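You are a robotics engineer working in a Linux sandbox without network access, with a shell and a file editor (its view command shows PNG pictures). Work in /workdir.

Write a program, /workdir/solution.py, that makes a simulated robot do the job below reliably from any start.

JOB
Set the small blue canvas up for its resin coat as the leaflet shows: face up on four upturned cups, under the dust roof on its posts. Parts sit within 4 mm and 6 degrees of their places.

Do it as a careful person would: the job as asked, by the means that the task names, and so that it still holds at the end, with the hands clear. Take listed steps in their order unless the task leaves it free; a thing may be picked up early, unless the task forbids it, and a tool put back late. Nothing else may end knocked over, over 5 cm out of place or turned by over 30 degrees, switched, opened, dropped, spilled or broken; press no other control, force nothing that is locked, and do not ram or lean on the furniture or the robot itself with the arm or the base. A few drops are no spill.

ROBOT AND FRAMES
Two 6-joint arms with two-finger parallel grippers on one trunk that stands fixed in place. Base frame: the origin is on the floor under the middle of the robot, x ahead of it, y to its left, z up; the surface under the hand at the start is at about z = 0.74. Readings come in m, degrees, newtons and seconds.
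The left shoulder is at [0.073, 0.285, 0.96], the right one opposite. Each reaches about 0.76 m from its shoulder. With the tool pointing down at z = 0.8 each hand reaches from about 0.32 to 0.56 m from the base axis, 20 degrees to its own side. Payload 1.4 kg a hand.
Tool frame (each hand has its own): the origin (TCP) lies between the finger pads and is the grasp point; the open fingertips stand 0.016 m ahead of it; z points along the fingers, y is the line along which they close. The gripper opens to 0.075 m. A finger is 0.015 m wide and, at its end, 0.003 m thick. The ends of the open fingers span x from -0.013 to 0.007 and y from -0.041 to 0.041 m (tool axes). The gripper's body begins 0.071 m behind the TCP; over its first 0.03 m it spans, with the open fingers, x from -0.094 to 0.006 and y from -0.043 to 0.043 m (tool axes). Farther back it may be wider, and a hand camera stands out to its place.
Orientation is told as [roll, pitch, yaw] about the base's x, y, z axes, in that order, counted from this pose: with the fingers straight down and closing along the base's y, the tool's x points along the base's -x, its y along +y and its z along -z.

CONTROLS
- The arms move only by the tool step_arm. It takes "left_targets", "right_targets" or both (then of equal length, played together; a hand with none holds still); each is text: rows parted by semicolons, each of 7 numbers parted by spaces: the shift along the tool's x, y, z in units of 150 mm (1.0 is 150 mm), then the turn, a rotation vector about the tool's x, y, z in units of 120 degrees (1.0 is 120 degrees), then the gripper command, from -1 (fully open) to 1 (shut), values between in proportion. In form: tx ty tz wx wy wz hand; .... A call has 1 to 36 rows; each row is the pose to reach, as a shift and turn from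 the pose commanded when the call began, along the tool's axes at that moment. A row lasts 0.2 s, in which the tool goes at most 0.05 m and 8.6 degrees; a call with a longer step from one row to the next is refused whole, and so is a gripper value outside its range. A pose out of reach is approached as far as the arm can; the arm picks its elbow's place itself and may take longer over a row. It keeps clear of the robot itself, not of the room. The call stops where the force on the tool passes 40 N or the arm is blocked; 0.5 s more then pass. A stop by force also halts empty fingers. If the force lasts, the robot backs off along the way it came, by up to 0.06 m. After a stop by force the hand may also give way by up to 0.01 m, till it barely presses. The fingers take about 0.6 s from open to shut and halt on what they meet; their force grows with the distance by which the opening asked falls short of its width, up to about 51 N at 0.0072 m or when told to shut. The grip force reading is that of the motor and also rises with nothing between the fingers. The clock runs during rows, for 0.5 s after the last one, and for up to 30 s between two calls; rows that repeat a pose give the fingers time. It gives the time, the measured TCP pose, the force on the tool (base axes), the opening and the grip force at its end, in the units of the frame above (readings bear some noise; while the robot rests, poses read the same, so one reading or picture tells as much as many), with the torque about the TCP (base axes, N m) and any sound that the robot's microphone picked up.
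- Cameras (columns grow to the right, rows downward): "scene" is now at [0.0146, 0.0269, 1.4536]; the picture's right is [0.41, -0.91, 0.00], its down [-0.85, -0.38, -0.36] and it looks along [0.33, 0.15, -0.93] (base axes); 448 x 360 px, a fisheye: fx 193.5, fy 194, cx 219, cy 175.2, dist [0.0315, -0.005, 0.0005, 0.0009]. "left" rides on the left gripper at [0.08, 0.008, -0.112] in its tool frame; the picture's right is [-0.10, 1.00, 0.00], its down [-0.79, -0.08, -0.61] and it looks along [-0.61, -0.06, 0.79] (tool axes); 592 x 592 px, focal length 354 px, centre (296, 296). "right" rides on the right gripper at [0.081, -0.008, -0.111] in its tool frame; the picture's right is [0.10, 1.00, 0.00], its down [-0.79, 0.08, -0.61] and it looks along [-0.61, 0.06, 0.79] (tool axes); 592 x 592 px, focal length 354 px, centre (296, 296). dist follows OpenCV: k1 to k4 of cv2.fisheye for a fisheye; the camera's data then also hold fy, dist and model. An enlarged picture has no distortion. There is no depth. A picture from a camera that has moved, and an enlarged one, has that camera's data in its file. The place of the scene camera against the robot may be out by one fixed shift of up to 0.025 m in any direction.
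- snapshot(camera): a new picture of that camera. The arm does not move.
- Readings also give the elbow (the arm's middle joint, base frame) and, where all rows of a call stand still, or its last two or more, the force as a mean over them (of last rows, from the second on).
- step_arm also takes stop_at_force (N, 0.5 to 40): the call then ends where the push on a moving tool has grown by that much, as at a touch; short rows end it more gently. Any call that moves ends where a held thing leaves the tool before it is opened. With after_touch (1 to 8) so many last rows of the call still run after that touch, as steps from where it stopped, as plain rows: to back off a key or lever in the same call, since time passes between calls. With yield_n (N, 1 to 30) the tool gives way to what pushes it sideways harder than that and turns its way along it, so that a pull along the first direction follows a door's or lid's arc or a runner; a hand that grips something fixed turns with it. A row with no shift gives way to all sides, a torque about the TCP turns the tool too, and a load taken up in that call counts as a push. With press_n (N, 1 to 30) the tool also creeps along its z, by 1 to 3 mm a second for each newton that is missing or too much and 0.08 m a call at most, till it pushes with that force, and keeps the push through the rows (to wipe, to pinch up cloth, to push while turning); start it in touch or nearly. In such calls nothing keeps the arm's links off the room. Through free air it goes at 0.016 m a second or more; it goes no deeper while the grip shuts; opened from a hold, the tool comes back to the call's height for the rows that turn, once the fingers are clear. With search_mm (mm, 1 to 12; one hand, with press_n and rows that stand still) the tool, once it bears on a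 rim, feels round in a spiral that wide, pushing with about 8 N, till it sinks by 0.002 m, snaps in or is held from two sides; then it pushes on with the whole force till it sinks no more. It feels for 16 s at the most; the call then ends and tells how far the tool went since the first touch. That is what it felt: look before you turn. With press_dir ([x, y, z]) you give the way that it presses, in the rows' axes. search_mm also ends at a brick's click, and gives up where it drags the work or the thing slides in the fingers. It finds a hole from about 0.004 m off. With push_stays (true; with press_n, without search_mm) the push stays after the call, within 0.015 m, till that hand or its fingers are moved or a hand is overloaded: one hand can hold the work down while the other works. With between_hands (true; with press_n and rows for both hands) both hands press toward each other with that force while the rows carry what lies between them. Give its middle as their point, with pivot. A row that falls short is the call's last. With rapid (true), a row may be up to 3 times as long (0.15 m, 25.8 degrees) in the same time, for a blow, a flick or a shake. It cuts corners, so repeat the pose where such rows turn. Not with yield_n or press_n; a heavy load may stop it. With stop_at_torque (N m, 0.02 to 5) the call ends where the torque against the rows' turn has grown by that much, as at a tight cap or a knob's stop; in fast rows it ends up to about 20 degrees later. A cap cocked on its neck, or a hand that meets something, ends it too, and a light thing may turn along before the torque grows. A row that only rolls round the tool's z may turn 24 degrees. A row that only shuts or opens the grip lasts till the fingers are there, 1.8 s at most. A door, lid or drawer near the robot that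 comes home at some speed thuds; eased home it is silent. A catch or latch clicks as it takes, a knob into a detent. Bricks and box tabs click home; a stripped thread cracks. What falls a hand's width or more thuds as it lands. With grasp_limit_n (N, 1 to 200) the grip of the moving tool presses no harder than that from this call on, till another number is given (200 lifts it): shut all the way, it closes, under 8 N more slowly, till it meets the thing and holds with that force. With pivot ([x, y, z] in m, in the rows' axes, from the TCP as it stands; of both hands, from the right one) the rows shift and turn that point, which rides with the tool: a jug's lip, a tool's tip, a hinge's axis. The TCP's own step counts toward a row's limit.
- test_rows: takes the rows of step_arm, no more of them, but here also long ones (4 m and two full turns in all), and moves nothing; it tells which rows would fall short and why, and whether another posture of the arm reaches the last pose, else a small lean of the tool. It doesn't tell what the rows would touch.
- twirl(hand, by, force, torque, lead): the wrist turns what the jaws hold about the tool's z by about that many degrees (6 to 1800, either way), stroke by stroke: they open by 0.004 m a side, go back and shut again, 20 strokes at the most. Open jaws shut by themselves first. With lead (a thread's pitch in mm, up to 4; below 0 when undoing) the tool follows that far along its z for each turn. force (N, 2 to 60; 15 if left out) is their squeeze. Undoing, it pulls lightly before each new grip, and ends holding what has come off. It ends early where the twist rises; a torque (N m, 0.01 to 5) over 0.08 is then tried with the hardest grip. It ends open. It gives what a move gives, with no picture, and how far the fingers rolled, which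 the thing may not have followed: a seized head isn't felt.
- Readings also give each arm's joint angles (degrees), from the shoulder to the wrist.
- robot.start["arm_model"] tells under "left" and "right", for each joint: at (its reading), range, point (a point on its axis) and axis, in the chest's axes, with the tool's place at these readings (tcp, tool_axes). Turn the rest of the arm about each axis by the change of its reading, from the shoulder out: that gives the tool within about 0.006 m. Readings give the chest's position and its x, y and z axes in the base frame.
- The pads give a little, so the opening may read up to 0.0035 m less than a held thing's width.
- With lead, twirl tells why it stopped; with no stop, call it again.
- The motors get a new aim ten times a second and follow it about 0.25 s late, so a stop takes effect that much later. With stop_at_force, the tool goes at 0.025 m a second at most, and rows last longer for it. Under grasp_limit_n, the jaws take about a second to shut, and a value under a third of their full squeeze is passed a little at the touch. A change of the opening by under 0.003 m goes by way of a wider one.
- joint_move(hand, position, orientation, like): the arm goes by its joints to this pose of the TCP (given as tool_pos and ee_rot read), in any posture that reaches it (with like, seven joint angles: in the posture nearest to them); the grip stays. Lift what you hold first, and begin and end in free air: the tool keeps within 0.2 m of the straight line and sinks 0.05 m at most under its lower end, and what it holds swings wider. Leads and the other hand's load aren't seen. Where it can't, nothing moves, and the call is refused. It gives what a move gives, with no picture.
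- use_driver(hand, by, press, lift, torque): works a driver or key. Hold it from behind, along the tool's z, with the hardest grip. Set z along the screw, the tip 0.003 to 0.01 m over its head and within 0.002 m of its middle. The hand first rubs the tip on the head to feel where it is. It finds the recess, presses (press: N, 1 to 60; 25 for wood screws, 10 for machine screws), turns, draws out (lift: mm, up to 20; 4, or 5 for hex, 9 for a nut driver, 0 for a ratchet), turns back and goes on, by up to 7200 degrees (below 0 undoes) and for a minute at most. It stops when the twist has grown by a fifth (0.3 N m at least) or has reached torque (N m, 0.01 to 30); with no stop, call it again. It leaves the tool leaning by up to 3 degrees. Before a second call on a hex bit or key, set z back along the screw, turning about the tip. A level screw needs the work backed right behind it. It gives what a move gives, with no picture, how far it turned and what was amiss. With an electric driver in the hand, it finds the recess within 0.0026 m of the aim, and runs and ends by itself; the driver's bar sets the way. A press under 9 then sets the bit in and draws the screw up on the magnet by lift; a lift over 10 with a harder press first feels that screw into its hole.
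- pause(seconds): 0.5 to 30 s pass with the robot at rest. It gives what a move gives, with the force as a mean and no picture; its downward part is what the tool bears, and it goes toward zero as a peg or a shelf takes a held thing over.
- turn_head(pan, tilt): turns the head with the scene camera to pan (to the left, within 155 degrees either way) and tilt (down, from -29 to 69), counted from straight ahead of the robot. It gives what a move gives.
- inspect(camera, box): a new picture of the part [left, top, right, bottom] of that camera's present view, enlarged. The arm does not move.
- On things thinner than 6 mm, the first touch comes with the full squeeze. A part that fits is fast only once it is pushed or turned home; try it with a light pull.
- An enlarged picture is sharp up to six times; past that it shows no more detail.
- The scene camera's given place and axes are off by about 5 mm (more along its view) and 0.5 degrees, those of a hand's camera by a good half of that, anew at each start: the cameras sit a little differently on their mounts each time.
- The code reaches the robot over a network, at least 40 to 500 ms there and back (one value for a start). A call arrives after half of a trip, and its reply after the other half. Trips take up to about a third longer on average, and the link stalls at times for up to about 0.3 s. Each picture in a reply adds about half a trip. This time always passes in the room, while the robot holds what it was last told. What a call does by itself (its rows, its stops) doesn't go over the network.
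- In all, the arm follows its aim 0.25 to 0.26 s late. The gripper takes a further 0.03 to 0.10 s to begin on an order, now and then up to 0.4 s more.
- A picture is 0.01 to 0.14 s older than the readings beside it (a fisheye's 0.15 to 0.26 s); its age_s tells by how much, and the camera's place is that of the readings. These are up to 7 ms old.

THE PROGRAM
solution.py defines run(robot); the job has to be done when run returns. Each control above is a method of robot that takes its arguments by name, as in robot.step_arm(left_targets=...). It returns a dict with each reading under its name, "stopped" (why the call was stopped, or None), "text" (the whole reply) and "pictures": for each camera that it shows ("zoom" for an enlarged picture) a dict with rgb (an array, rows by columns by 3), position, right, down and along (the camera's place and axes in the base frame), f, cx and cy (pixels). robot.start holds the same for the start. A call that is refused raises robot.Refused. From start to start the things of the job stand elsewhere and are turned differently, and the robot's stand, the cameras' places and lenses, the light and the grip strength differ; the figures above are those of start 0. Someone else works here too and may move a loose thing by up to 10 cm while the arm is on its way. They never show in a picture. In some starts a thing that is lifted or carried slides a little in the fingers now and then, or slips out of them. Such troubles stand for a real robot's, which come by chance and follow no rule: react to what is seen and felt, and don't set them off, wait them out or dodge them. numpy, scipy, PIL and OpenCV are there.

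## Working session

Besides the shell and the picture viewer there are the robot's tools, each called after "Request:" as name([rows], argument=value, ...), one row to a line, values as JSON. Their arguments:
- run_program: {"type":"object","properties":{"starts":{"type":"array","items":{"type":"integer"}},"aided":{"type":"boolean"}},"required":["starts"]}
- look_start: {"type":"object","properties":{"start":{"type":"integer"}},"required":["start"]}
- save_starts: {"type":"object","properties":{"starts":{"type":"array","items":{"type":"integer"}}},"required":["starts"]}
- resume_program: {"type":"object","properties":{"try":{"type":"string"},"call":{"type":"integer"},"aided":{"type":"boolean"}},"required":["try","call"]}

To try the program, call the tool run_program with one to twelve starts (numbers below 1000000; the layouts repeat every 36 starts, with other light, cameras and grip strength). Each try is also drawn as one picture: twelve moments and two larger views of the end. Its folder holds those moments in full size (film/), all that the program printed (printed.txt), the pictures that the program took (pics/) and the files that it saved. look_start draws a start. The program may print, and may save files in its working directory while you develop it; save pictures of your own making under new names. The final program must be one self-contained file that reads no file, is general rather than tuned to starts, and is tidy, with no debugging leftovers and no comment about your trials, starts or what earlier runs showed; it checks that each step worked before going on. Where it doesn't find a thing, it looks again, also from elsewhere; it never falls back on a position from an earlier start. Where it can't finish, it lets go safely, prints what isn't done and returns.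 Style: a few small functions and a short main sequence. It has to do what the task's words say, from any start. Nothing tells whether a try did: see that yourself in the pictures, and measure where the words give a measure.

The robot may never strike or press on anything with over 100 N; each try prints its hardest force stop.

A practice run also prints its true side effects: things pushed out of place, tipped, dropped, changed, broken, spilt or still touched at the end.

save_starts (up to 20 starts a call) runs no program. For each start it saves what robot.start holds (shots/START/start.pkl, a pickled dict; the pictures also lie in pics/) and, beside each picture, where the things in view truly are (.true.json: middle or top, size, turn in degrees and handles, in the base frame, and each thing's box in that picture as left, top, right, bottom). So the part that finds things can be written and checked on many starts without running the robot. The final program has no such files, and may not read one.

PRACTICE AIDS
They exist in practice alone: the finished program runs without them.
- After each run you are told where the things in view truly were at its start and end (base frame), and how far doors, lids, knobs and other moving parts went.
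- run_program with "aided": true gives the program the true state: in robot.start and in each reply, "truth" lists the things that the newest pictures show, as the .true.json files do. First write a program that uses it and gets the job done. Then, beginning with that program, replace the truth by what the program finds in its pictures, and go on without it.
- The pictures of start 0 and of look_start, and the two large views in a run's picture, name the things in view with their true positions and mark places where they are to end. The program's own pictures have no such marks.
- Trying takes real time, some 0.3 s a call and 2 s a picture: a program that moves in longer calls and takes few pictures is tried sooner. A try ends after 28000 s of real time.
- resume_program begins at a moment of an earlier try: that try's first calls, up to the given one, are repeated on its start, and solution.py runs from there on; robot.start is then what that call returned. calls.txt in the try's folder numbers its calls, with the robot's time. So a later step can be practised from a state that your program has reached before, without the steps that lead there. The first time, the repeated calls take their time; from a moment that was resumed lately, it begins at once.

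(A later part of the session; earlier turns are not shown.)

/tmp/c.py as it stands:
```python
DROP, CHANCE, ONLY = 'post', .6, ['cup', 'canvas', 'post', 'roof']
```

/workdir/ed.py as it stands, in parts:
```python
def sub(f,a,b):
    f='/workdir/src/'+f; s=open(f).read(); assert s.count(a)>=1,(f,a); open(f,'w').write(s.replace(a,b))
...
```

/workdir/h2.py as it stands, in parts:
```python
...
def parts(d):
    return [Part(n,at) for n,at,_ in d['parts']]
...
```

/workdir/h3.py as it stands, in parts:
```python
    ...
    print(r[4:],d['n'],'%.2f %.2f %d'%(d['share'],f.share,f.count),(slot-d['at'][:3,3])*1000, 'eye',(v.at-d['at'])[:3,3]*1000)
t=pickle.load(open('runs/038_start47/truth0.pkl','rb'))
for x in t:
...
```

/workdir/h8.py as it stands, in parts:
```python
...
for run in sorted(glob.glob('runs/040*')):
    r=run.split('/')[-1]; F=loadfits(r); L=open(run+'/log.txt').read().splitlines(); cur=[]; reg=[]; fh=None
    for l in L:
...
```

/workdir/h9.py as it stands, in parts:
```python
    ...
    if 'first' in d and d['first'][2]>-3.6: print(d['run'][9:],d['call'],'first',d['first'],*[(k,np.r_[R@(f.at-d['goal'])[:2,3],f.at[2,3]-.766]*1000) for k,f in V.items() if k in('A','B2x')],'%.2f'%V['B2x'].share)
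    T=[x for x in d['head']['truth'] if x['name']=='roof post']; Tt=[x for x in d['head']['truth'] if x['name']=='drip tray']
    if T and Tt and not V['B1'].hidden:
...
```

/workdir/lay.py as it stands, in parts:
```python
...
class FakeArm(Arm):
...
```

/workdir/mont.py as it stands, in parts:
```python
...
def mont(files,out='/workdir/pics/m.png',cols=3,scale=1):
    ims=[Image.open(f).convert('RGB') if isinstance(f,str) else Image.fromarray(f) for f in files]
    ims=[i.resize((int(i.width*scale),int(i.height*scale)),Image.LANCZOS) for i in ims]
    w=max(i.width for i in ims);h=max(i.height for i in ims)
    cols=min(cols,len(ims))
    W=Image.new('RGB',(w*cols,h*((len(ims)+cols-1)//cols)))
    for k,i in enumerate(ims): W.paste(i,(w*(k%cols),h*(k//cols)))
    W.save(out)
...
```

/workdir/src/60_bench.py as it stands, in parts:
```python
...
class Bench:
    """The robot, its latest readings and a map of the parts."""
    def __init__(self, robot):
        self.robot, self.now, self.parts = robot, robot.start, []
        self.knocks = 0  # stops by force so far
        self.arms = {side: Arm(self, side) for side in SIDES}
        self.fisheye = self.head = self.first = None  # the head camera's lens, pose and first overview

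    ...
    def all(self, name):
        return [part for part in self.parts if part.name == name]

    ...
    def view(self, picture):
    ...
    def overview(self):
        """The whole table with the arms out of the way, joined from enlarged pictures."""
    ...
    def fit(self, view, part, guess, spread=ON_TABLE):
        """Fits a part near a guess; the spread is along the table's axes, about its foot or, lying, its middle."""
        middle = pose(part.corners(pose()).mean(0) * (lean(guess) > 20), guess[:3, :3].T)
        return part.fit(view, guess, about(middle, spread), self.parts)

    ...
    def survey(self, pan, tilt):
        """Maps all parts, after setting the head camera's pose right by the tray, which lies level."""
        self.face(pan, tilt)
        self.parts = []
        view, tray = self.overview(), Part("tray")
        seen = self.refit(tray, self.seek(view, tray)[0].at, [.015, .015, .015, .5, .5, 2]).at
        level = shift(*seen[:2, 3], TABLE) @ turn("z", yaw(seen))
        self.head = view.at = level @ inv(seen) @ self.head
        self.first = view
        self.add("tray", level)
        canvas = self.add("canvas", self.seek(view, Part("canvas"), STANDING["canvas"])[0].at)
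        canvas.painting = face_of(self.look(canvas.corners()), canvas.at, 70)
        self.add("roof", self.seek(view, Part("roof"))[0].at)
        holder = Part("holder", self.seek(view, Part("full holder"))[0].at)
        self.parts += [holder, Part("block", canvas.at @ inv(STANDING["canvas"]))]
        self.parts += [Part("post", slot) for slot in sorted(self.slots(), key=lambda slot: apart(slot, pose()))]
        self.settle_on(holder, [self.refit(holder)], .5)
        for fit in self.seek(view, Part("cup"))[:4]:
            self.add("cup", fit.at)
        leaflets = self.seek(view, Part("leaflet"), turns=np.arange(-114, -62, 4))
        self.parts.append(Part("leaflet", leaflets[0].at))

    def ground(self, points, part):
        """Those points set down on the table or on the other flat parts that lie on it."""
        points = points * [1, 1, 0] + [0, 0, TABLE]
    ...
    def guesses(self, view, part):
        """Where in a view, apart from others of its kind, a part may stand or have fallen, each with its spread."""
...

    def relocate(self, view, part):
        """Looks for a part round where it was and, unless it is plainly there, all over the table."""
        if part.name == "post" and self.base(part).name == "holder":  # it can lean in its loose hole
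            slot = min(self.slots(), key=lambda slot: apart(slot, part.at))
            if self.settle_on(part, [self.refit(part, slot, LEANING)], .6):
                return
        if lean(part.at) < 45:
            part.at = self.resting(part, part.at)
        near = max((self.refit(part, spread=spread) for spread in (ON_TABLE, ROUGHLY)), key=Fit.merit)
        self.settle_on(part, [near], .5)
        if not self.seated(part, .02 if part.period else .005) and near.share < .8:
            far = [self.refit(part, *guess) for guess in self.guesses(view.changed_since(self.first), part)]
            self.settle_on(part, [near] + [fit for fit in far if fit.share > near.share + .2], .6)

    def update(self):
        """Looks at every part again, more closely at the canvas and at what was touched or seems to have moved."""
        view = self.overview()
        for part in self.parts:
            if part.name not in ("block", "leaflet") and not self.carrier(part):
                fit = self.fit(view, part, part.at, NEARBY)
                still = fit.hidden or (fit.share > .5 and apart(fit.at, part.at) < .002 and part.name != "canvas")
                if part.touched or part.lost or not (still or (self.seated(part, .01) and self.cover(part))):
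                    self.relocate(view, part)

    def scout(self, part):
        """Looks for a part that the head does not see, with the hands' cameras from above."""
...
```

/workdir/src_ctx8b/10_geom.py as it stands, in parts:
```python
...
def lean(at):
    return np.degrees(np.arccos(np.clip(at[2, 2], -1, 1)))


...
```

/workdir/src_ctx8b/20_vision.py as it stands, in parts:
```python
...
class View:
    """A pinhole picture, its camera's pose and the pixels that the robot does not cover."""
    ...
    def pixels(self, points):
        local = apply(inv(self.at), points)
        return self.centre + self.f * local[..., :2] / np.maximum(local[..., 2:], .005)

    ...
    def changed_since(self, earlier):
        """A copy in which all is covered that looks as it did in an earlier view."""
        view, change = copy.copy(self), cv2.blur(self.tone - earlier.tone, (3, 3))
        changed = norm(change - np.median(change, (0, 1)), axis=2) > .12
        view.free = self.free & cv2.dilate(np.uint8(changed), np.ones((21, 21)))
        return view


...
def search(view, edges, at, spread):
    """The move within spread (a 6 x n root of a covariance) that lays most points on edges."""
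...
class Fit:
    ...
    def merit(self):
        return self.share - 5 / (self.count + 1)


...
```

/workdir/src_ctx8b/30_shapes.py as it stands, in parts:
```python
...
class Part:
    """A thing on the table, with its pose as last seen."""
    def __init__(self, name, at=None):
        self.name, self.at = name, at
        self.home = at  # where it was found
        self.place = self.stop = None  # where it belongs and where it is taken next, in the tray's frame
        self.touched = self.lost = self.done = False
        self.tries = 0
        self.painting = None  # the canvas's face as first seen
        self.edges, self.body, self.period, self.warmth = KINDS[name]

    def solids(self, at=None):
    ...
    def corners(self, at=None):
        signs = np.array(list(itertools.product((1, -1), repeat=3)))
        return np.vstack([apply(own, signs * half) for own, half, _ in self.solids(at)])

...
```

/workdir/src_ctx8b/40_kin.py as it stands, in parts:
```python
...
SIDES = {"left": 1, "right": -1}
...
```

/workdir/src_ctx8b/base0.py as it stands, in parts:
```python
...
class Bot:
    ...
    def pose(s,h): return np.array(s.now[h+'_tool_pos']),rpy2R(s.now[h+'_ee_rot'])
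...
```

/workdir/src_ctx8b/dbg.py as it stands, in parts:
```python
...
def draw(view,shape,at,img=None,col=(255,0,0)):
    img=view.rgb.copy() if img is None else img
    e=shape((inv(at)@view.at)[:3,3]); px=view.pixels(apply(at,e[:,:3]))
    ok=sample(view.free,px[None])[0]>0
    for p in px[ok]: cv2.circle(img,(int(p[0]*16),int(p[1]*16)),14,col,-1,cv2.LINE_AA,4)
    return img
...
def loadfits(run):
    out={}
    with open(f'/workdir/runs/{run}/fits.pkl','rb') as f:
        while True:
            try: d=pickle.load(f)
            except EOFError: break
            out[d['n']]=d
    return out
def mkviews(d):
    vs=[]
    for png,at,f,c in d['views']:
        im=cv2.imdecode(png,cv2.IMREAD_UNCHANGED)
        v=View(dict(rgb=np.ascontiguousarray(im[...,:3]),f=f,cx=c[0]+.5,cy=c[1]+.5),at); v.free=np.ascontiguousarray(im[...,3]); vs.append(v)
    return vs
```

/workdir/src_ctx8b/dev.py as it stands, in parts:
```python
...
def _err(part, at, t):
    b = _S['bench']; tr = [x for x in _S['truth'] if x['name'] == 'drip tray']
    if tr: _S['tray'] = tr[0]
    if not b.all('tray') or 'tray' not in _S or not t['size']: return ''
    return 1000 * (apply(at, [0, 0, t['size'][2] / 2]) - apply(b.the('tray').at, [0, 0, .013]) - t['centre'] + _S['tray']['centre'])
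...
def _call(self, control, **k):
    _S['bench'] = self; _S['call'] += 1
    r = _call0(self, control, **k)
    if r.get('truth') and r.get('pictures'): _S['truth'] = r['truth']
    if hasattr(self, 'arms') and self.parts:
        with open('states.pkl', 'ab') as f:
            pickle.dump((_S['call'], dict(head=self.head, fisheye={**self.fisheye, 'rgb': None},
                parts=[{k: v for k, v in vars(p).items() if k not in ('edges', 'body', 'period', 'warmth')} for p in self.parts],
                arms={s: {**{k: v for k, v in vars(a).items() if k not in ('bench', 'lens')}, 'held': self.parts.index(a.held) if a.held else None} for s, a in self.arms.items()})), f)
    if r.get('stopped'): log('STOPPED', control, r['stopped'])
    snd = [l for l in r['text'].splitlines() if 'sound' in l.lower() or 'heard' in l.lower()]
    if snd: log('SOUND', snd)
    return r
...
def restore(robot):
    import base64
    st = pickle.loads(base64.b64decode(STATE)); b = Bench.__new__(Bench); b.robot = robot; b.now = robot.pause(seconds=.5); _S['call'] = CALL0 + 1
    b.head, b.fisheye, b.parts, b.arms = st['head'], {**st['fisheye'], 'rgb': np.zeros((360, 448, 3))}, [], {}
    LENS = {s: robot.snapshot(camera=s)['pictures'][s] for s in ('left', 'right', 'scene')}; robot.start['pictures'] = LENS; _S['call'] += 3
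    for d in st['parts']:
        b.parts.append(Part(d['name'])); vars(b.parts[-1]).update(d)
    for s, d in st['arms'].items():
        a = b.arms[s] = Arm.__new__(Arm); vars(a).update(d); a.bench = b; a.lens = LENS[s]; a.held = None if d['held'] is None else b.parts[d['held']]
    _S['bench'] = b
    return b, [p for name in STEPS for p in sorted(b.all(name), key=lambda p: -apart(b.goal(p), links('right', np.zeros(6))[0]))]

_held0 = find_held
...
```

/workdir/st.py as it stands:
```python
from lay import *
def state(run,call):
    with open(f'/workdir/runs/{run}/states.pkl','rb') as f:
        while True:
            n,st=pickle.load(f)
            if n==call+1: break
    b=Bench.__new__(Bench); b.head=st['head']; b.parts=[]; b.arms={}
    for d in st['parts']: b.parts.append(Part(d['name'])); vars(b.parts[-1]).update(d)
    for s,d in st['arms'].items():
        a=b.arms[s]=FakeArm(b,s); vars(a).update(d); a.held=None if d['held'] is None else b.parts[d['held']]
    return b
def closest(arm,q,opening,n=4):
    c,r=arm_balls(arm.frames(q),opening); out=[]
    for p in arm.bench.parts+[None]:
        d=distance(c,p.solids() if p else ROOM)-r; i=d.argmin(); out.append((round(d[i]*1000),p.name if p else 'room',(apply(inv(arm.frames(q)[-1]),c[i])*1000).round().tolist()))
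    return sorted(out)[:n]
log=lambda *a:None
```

View /workdir/pics/m.png

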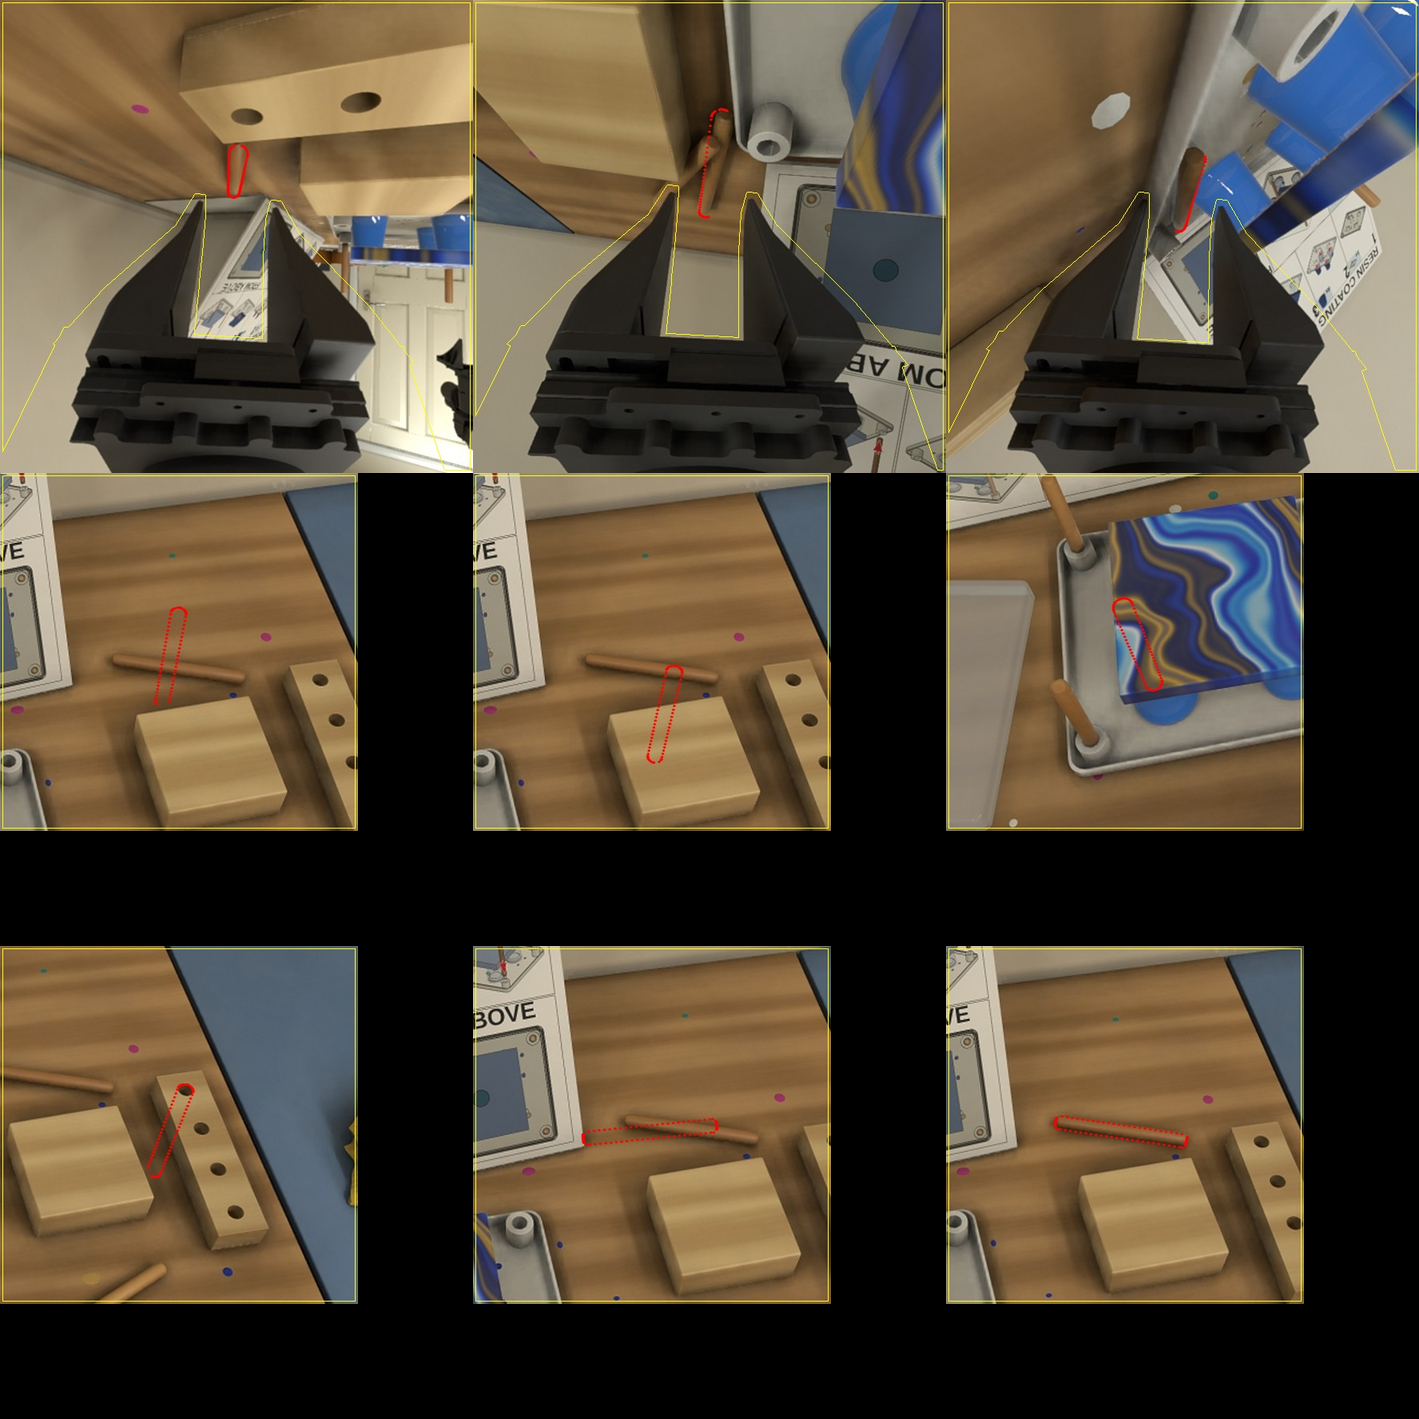

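```bash
cd /workdir && cat > f4.py <<'E'
from st import *
import os
D=[]
for run in sorted(glob.glob('runs/047_*')):
    F=loadfits(os.path.basename(run)); seen=[]
    def pic(f):
        d=json.load(open(f)); d['rgb']=cv2.imread(f[:-4]+'png')[...,::-1].copy(); return d
    it=iter(sorted(glob.glob(run+'/pics/*_zoom.json'),key=lambda f:int(os.path.basename(f).split('_')[0])))
    b=Bench.__new__(Bench); b.parts=[]; b.arms={s:FakeArm(b,s) for s in SIDES}; b.head=pose(); b.picture=lambda p:pic(next(it))
    first=b.overview().rgb
    tr=[x for x in pickle.load(open(run+'/truth0.pkl','rb'))+F[1]['truth'] if x['name']=='drip tray'][0]
    off=F[2]['at'][:3,3]+[0,0,.013]-tr['centre']
    for n,d in F.items():
        if d['name']=='post' and d['by'][0]=='update':
            T={tuple(t['centre']):t for k in range(n,n+12) if k in F and F[k]['by'][1] in('relocate','attempt') for t in F[k]['truth'] if t['name']=='roof post' and t['tilt']>30}
            new=[t for c,t in T.items() if not any(norm(np.subtract(c,s))<.01 for s in seen)]
            if new:
                seen+=[t['centre'] for t in new]; D.append(dict(run=run,n=n,d=d,first=first,T=[dict(t,centre=t['centre']+off) for t in T.values()]))
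                print(run[-3:],n,[(t['centre'],t['yaw'],t['tilt']) for t in T.values()])
pickle.dump(D,open('fallen.pkl','wb'))
ims=[]
for x in D:
    v=mkviews(x['d'])[0]; p=v.pixels(np.array([x['T'][-1]['centre']]))[0].astype(int); sl=np.s_[p[1]-60:p[1]+60,p[0]-60:p[0]+60]
    ch=cv2.blur(v.tone-View(dict(rgb=x['first'],f=1,cx=0,cy=0),pose()).tone,(3,3)); ch=norm(ch-np.median(ch,(0,1)),axis=2)
    g=lambda a:np.repeat(np.uint8(np.clip(a,0,1)*255)[...,None],3,2)
    ims.append(np.vstack([v.rgb[sl],g((v.tone[sl][...,2]+.6)/.5),g(ch[sl]/.3)]))
mont(ims,cols=10,scale=1.3)
E
python3 f4.py
```

```text
128 128 [([0.397, -0.239, 0.746], 166.0, 90)]
128 373 [([0.397, -0.239, 0.746], 166.0, 90), ([0.594, -0.332, 0.769], -111.0, 66)]
129 241 [([0.38, -0.132, 0.746], -59.0, 90)]
130 147 [([0.621, -0.313, 0.746], -75.0, 90)]
130 262 [([0.621, -0.313, 0.746], -75.0, 90), ([0.579, -0.101, 0.813], 0.0, 90)]
130 318 [([0.621, -0.313, 0.746], -75.0, 90), ([0.586, 0.01, 0.804], 158.0, 180)]
130 365 [([0.621, -0.313, 0.746], -75.0, 90), ([0.586, 0.01, 0.804], 158.0, 180), ([0.621, -0.312, 0.746], -75.0, 90), ([0.522, -0.257, 0.753], 53.0, 82)]
130 503 [([0.621, -0.311, 0.746], -77.0, 90), ([0.585, 0.01, 0.804], 158.0, 180), ([0.594, -0.321, 0.757], 31.0, 79)]
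131 333 [([0.51, -0.101, 0.75], 100.0, 90), ([0.502, 0.052, 0.813], -5.0, 90)]
131 453 [([0.51, -0.101, 0.75], 100.0, 90), ([0.403, 0.101, 0.804], 150.0, 180), ([0.628, -0.288, 0.746], -173.0, 90)]
131 491 [([0.512, -0.097, 0.75], 101.0, 90), ([0.403, 0.108, 0.804], 151.0, 180), ([0.628, -0.288, 0.746], -173.0, 90), ([0.51, -0.089, 0.75], 96.0, 90)]
144 155 [([0.347, -0.255, 0.746], -157.0, 90)]
144 304 [([0.347, -0.255, 0.746], -157.0, 90), ([0.582, -0.268, 0.746], -21.0, 90)]
145 127 [([0.66, -0.397, 0.746], -106.0, 90)]
145 275 [([0.66, -0.397, 0.746], -106.0, 90), ([0.66, -0.396, 0.746], -106.0, 90), ([0.662, -0.423, 0.751], -145.0, 95)]
145 408 [([0.667, -0.394, 0.746], -105.0, 90), ([0.679, -0.41, 0.746], 75.0, 90)]
145 458 [([0.667, -0.395, 0.746], -106.0, 90), ([0.678, -0.414, 0.746], 74.0, 90), ([0.666, -0.405, 0.746], -106.0, 90), ([0.676, -0.42, 0.746], 74.0, 90)]Traceback (most recent call last):
  File "/workdir/f4.py", line 27, in <module>
    mont(ims,cols=10,scale=1.3)
    ~~~~^^^^^^^^^^^^^^^^^^^^^^^
  File "/workdir/mont.py", line 5, in mont
    ims=[i.resize((int(i.width*scale),int(i.height*scale)),Image.LANCZOS) for i in ims]
         ~~~~~~~~^^^^^^^^^^^^^^^^^^^^^^^^^^^^^^^^^^^^^^^^^^^^^^^^^^^^^^^^
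    im = self.im.resize(size, resample, box)
ValueError: height and width must be > 0
```

View /workdir/pics/m.png

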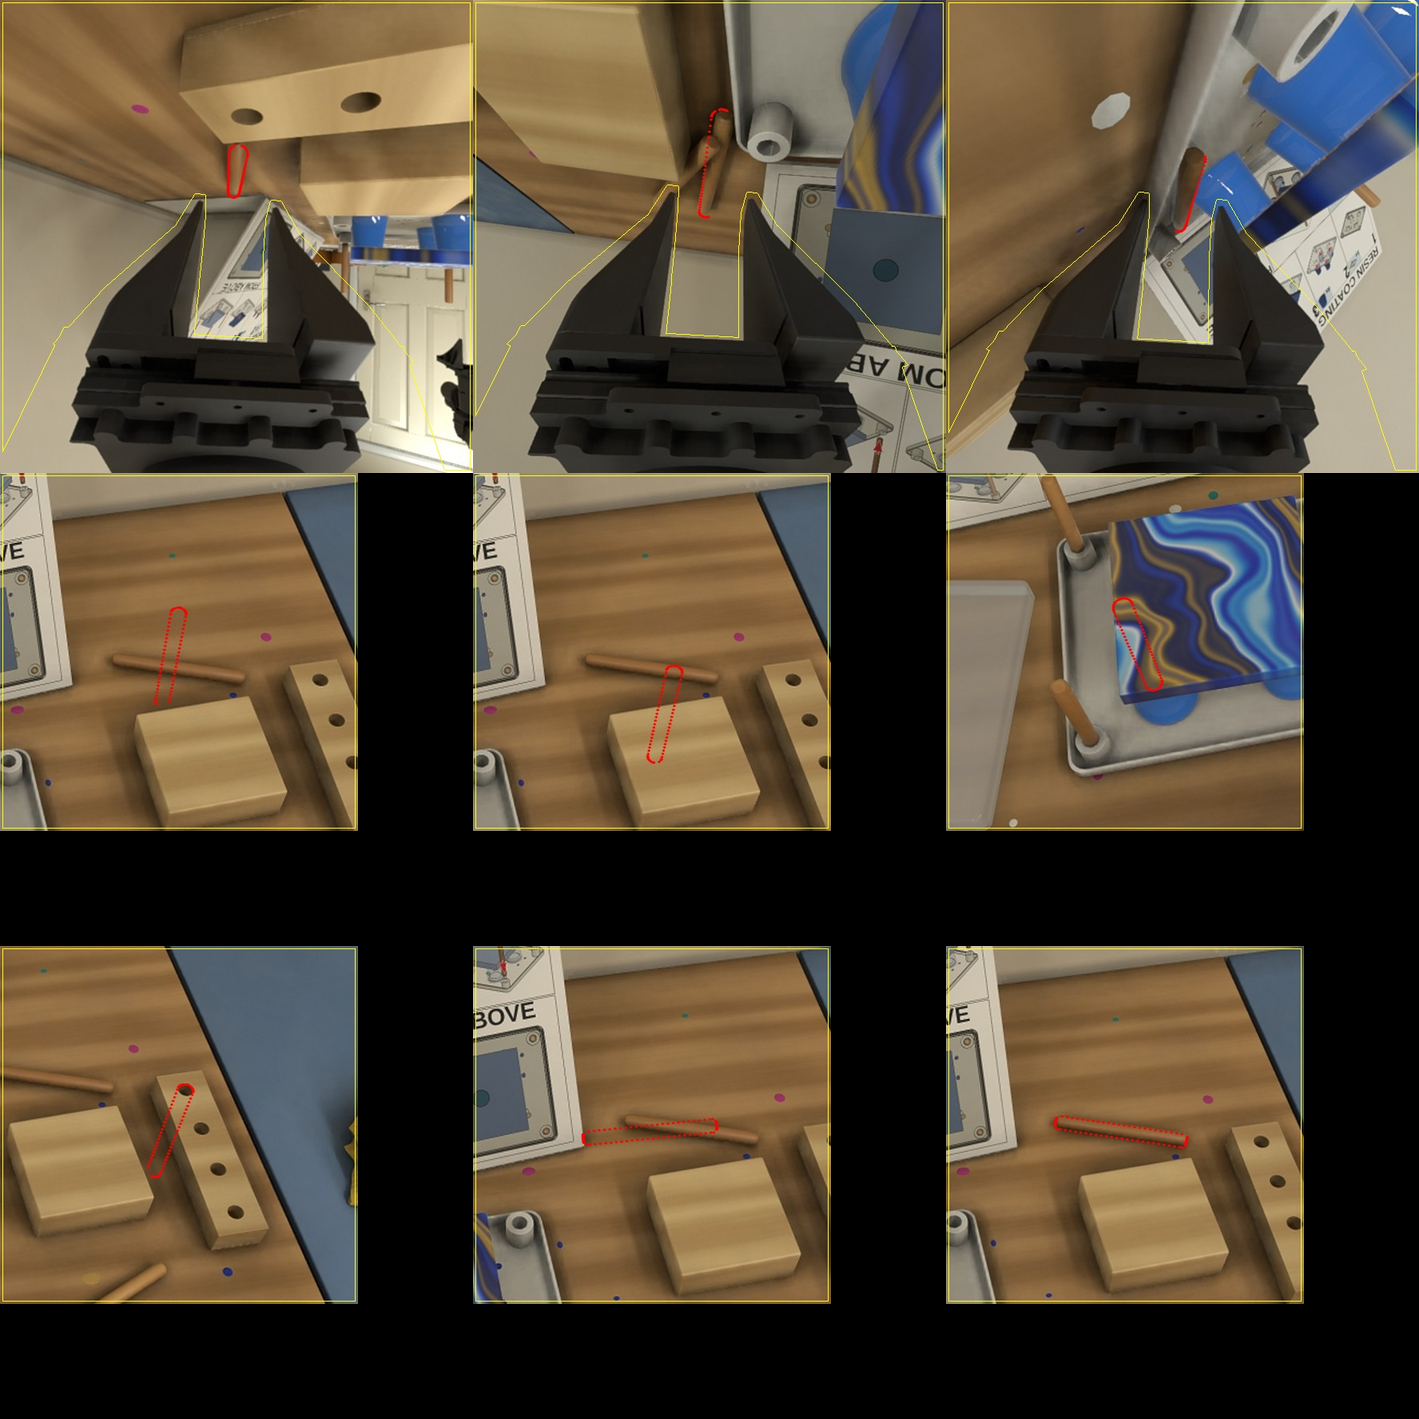

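```bash
cd /workdir && sed -i "s/off=F\[2\]\['at'\]\[:3,3\]/off=F[20]['parts'][0][1][:3,3]/; s/t\['tilt'\]>30/30<t['tilt']<150/; s/\[0\].astype(int); sl/[0].astype(int).clip(60,[1180,500]); sl/" f4.py && python3 f4.py | wc -l
```

```text
16
```

View /workdir/pics/m.png

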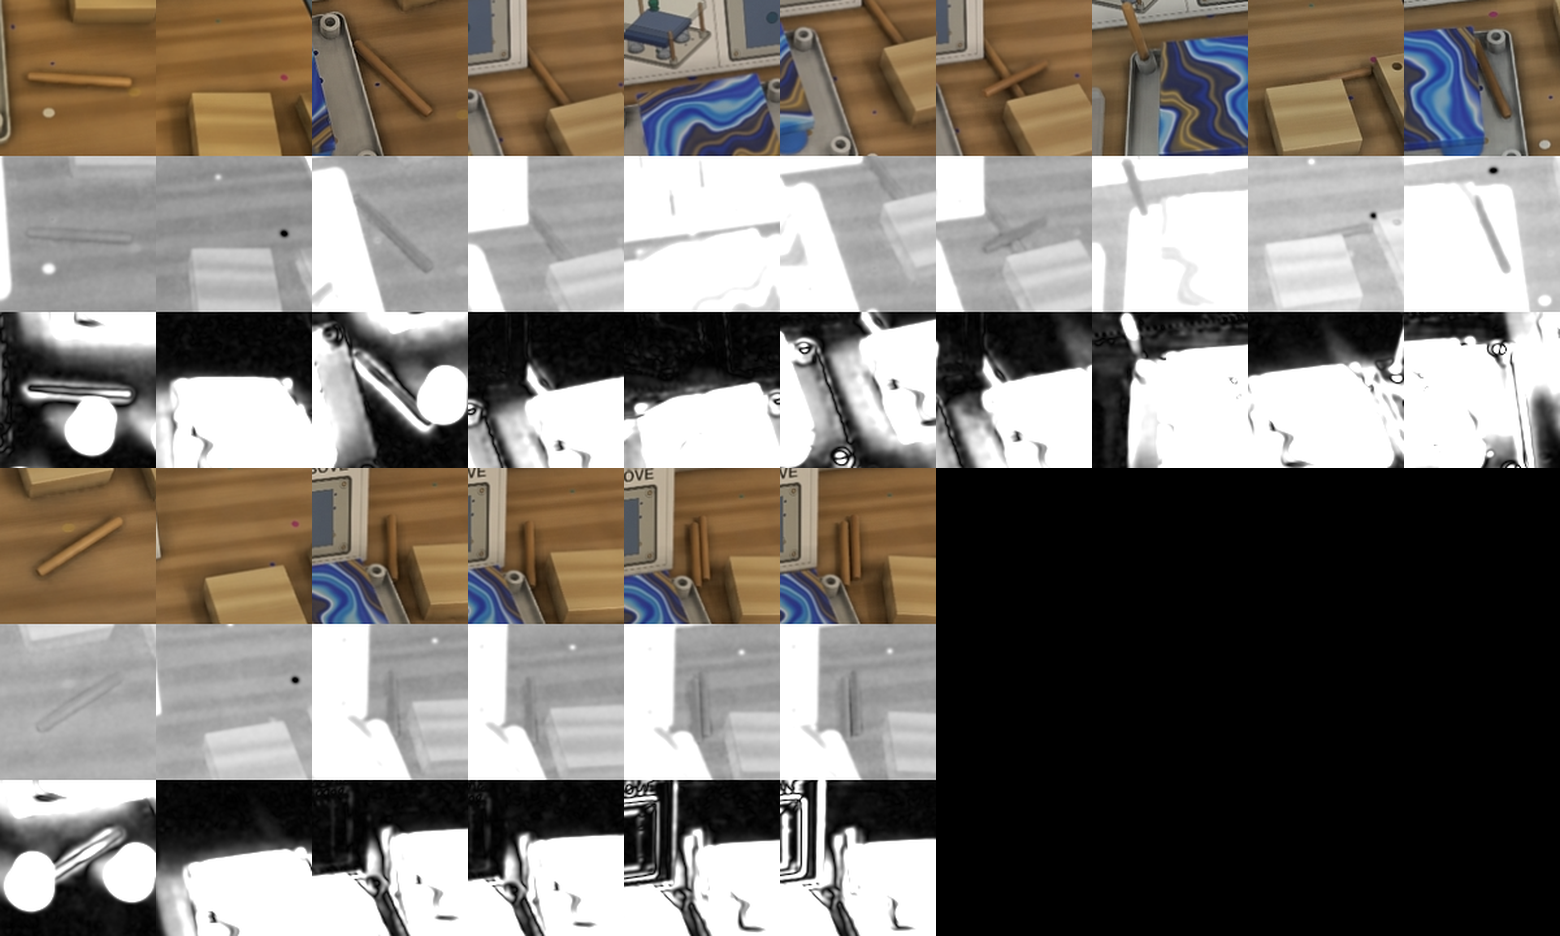

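```bash
cd /workdir && cat > f4.py <<'E'
from st import *
import os,re
D=[]
def pic(f):
    d=json.load(open(f)); d['rgb']=cv2.imread(f[:-4]+'png')[...,::-1].copy(); return d
for run in sorted(glob.glob('runs/04[67]_*')):
    F=loadfits(os.path.basename(run))
    Z=sorted(glob.glob(run+'/pics/*_zoom.json'),key=lambda f:int(os.path.basename(f).split('_')[0])); J=[json.load(open(z)) for z in Z]
    starts=[i for i in range(len(J)-3) if all(abs(J[i+k]['cx']-J[k]['cx'])<25 and abs(J[i+k]['f']-J[k]['f'])<25 for k in range(4))]
    b=Bench.__new__(Bench); b.parts=[]; b.arms={}; b.head=pose(); O=[]
    for i in starts:
        it=iter(Z[i:]); b.picture=lambda p:pic(next(it)); O.append(b.overview().rgb)
    tr=[x for x in pickle.load(open(run+'/truth0.pkl','rb'))+F[1]['truth'] if x['name']=='drip tray'][0]
    off=F[20]['parts'][0][1][:3,3]+[0,0,.013]-tr['centre']
    L=open(run+'/log.txt').read()
    for m in re.finditer(r'\[(\d+) \d+s\] DROP (\w+)',L):
        nm=m[2]; c0=int(re.findall(r'\[(\d+) \d+s\] ==',L[:m.start()])[-1])
        u=re.search(r'\[(\d+) \d+s\]\s+fit(\d+) attempt/update '+nm,L[m.end():]); n=int(u[2]); d=F[n]
        v=mkviews(d)[0]; k=int(np.argmin([abs(o.astype(int)-v.rgb).mean() for o in O]))
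        b0=state(os.path.basename(run),c0); b1=state(os.path.basename(run),int(u[1])-1); i=[p[2] for p in d['parts']].index(True)
        T=[]
        for j in range(n,n+9):
            if j in F and F[j]['by'][1] in('relocate','attempt'): T+=[t for t in F[j]['truth'] if t['name'].endswith(nm) and min(norm((t['centre']+off)[:2]-p.corners().mean(0)[:2]) for p in b0.all(nm))>.02]
        D.append(dict(run=run,name=nm,call=int(u[1])-1,d=d,i=i,was=b0.parts[i].at,prev=O[k-1],first=O[0],T=T[0]['centre']+off if T else None,tilt=T[0]['tilt'] if T else None))
        print(run[-3:],nm,n,k,D[-1]['T'],D[-1]['tilt'])
pickle.dump(D,open('fallen.pkl','wb'))
ims=[]
for x in D:
    if x['name']!='post': continue
    v=mkviews(x['d'])[0]; p=v.pixels(np.array([x['d']['guess'][:3,3]]))[0].astype(int).clip(110,[1100,450]); sl=np.s_[p[1]-110:p[1]+90,p[0]-110:p[0]+130]
    ch=cv2.blur(v.tone-View(dict(rgb=x['prev'],f=1,cx=0,cy=0),pose()).tone,(3,3)); ch=norm(ch-np.median(ch,(0,1)),axis=2)
    g=lambda a:np.repeat(np.uint8(np.clip(a,0,1)*255)[...,None],3,2)
    ims.append(np.vstack([v.rgb[sl],g(ch[sl]/.2)]))
mont(ims,cols=7,scale=.9)
E
python3 f4.py
```

```text
119 cup 74 3 [ 0.42 -0.22  0.76] 0
120 cup 34 1 [ 0.29 -0.29  0.76] 0
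120 cup 81 4 [ 0.25 -0.11  0.76] 0
124 cup 47 2 [ 0.37 -0.39  0.76] 0
124 cup 93 5 [ 0.33 -0.14  0.76] 0
125 cup 34 1 [ 0.33 -0.1   0.76] 0
125 cup 69 3 [ 0.24 -0.24  0.76] 98
125 cup 148 7 [ 0.27 -0.19  0.76] 0
125 cup 177 9 [ 0.33 -0.13  0.76] 0
126 cup 68 3 [ 0.36 -0.16  0.76] 0
126 cup 103 5 [ 0.3  -0.3   0.76] 98
126 cup 153 8 [ 0.43 -0.09  0.76] 0
127 cup 34 1 [ 0.5  -0.28  0.76] 98
128 post 128 6 [ 0.41 -0.22  0.75] 90
128 post 390 13 [ 0.41 -0.22  0.75] 90
129 post 241 10 [ 0.36 -0.14  0.75] 90
130 post 147 7 [ 0.64 -0.29  0.75] 90
130 post 279 13 [ 0.64 -0.29  0.75] 90
130 post 383 17 [ 0.64 -0.29  0.75] 90
130 post 503 21 [ 0.64 -0.29  0.75] 90
131 post 150 7 None None
131 post 333 11 [ 0.5  -0.08  0.75] 90
131 post 353 12 [0.5  0.07 0.81] 90
131 post 453 17 [ 0.62 -0.27  0.75] 90
144 post 155 8 [ 0.35 -0.23  0.75] 90
144 post 321 13 [ 0.59 -0.25  0.75] 90
145 post 127 6 [ 0.67 -0.38  0.75] 90
145 post 293 12 [ 0.67 -0.41  0.75] 95
```

View /workdir/pics/m.png

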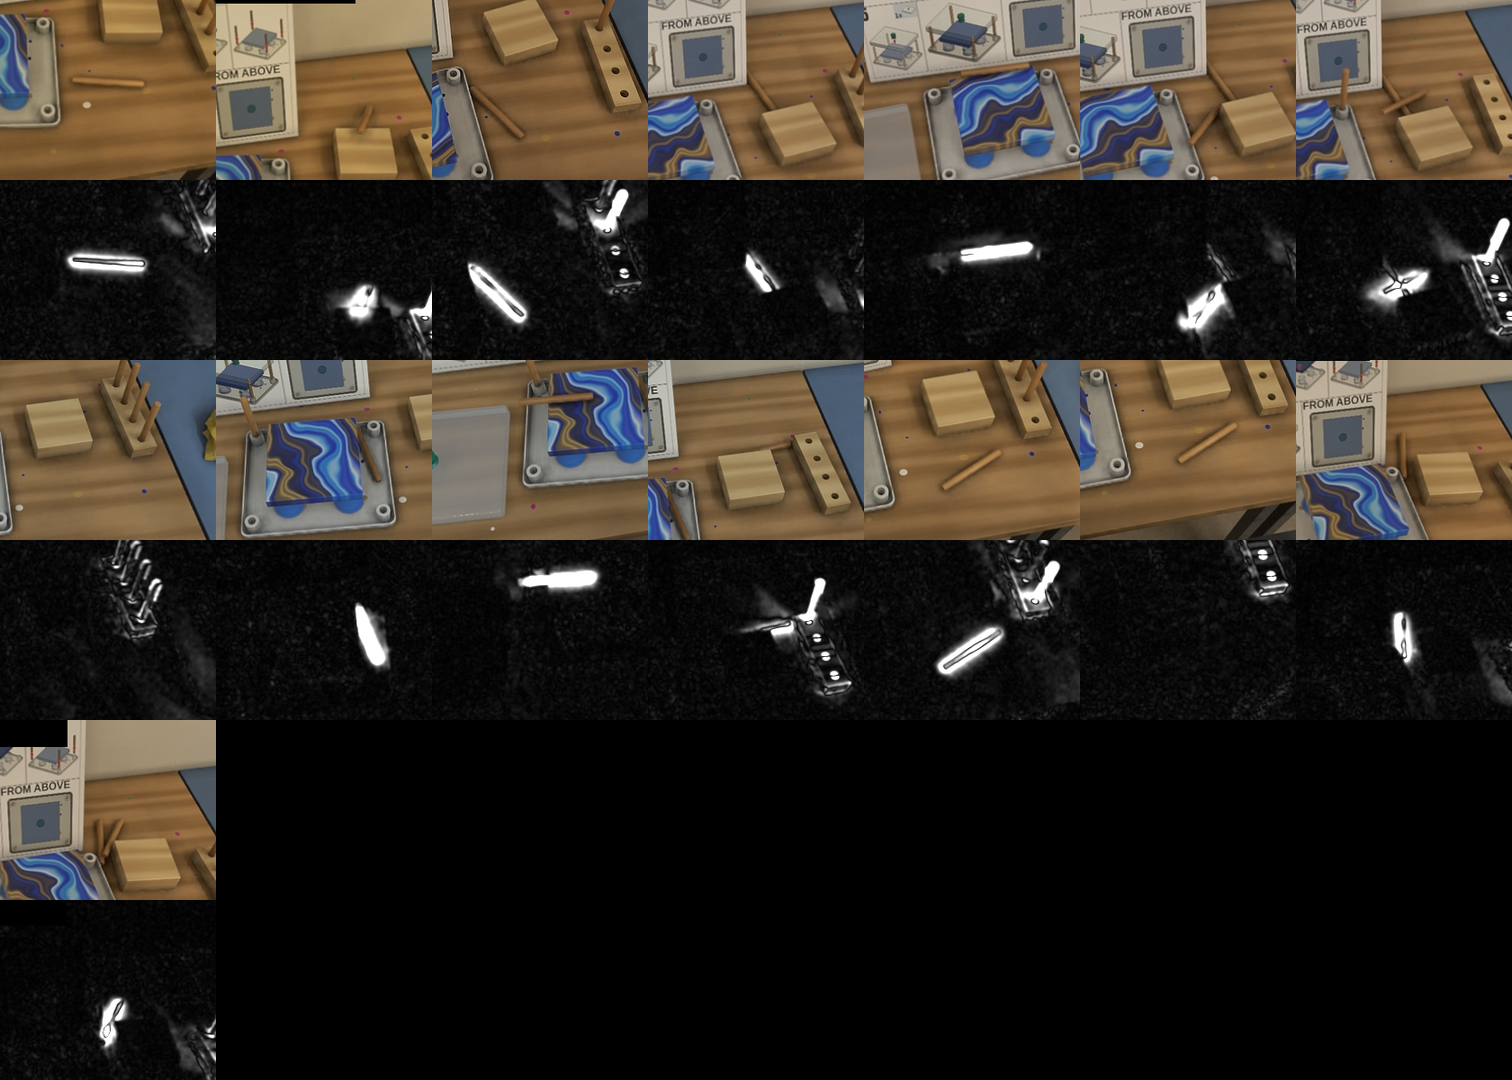

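```bash
cd /workdir && python3 - <<'E'
import sys; sys.path.insert(0,'/workdir')
from ed import *
sub(V,'''        view.free = self.free & cv2.dilate(np.uint8(changed), np.ones((21, 21)))''','''        view.free = self.free & cv2.dilate(cv2.erode(np.uint8(changed), np.ones((3, 3))), np.ones((21, 21)))''')
sub(S,'''        self.painting = None  # the canvas's face as first seen
''','''        self.painting = None  # the canvas's face as first seen
        self.last_view = None  # the last overview in which it was found
''')
sub(B,"self.fisheye = self.head = self.first = None  # the head camera's lens, pose and first overview","self.fisheye = self.head = None  # the head camera's lens and pose")
sub(B,"        self.first = view\n","")
sub(B,'''        self.parts.append(Part("leaflet", leaflets[0].at))
''','''        self.parts.append(Part("leaflet", leaflets[0].at))
        for part in self.parts:
            part.last_view = view
''')
sub(B,'view.changed_since(self.first)','view.changed_since(part.last_view)')
sub(B,'''                    self.relocate(view, part)
''','''                    self.relocate(view, part)
                part.last_view = part.last_view if part.lost else view
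''')
sub('dev.py',"('edges', 'body', 'period', 'warmth')","('edges', 'body', 'period', 'warmth', 'last_view')")
sub('dev.py',"    _S['bench'] = b\n    return b,","    _S['bench'] = b\n    for p in b.parts: p.last_view = View(dict(rgb=np.random.randint(0, 255, (560, 1240, 3)), f=1, cx=0, cy=0), pose())\n    return b,")
E
cat > f5.py <<'E'
from st import *
import os
D=pickle.load(open('fallen.pkl','rb')); ims=[]
for x in D:
    if x['name']!=sys.argv[1]: continue
    b=state(os.path.basename(x['run']),x['call']); part=b.parts[x['i']]; v=mkviews(x['d'])[0]
    w=v.changed_since(View(dict(rgb=x['prev'],f=1,cx=0,cy=0),pose()))
    fits=sorted([b.fit(v,part,*g) for g in b.guesses(w,part)],key=lambda f:-f.merit())
    print(x['run'][-3:],[(round(float(f.share),2),int(f.count),round(lean(f.at))) for f in fits])
    img=draw(v,part.edges,fits[1].at,col=(0,255,0)); img=draw(v,part.edges,fits[0].at,img)
    p=v.pixels(np.array([x['d']['guess'][:3,3]]))[0].astype(int).clip(110,[1100,450]); ims.append(img[p[1]-110:p[1]+90,p[0]-110:p[0]+130])
mont(ims,cols=5,scale=1.2)
E
python3 f5.py post
```

```text
128 [(0.55, 88, 90), (0.41, 66, 94), (0.32, 51, 0), (0.31, 49, 0)]
128 [(0.63, 67, 0), (0.59, 66, 87), (0.51, 46, 83), (0.39, 63, 0)]
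129 [(0.52, 75, 87), (0.47, 49, 89), (0.41, 65, 0), (0.36, 57, 0)]
130 [(0.65, 66, 88), (0.57, 78, 83), (0.31, 49, 0), (0.28, 44, 0)]
130 [(0.86, 137, 94), (0.6, 96, 91), (0.41, 66, 0), (0.34, 54, 0)]
130 [(0.78, 73, 91), (0.72, 75, 90), (0.43, 64, 0), (0.33, 52, 0)]
130 [(0.6, 85, 88), (0.49, 78, 87), (0.37, 54, 0), (0.36, 57, 0)]
131 [(0.88, 99, 0), (0.88, 99, 0), (0.87, 71, 90), (0.85, 68, 90)]
131 [(1.0, 62, 91), (0.54, 87, 100), (0.38, 61, 0), (0.37, 38, 0)]
131 [(0.97, 155, 88), (0.67, 107, 92), (0.42, 67, 0), (0.36, 58, 0)]
131 [(0.51, 82, 91), (0.47, 58, 88), (0.46, 50, 0), (0.34, 55, 0)]
144 [(0.71, 87, 94), (0.49, 79, 95), (0.44, 70, 0), (0.37, 56, 0)]
144 [(0.56, 83, 85), (0.46, 52, 89), (0.35, 56, 0), (0.34, 55, 0)]
145 [(0.61, 94, 86), (0.58, 85, 87), (0.46, 57, 0), (0.33, 52, 0)]
145 [(0.59, 95, 0), (0.42, 60, 93), (0.46, 39, 0), (0.43, 57, 81)]
```

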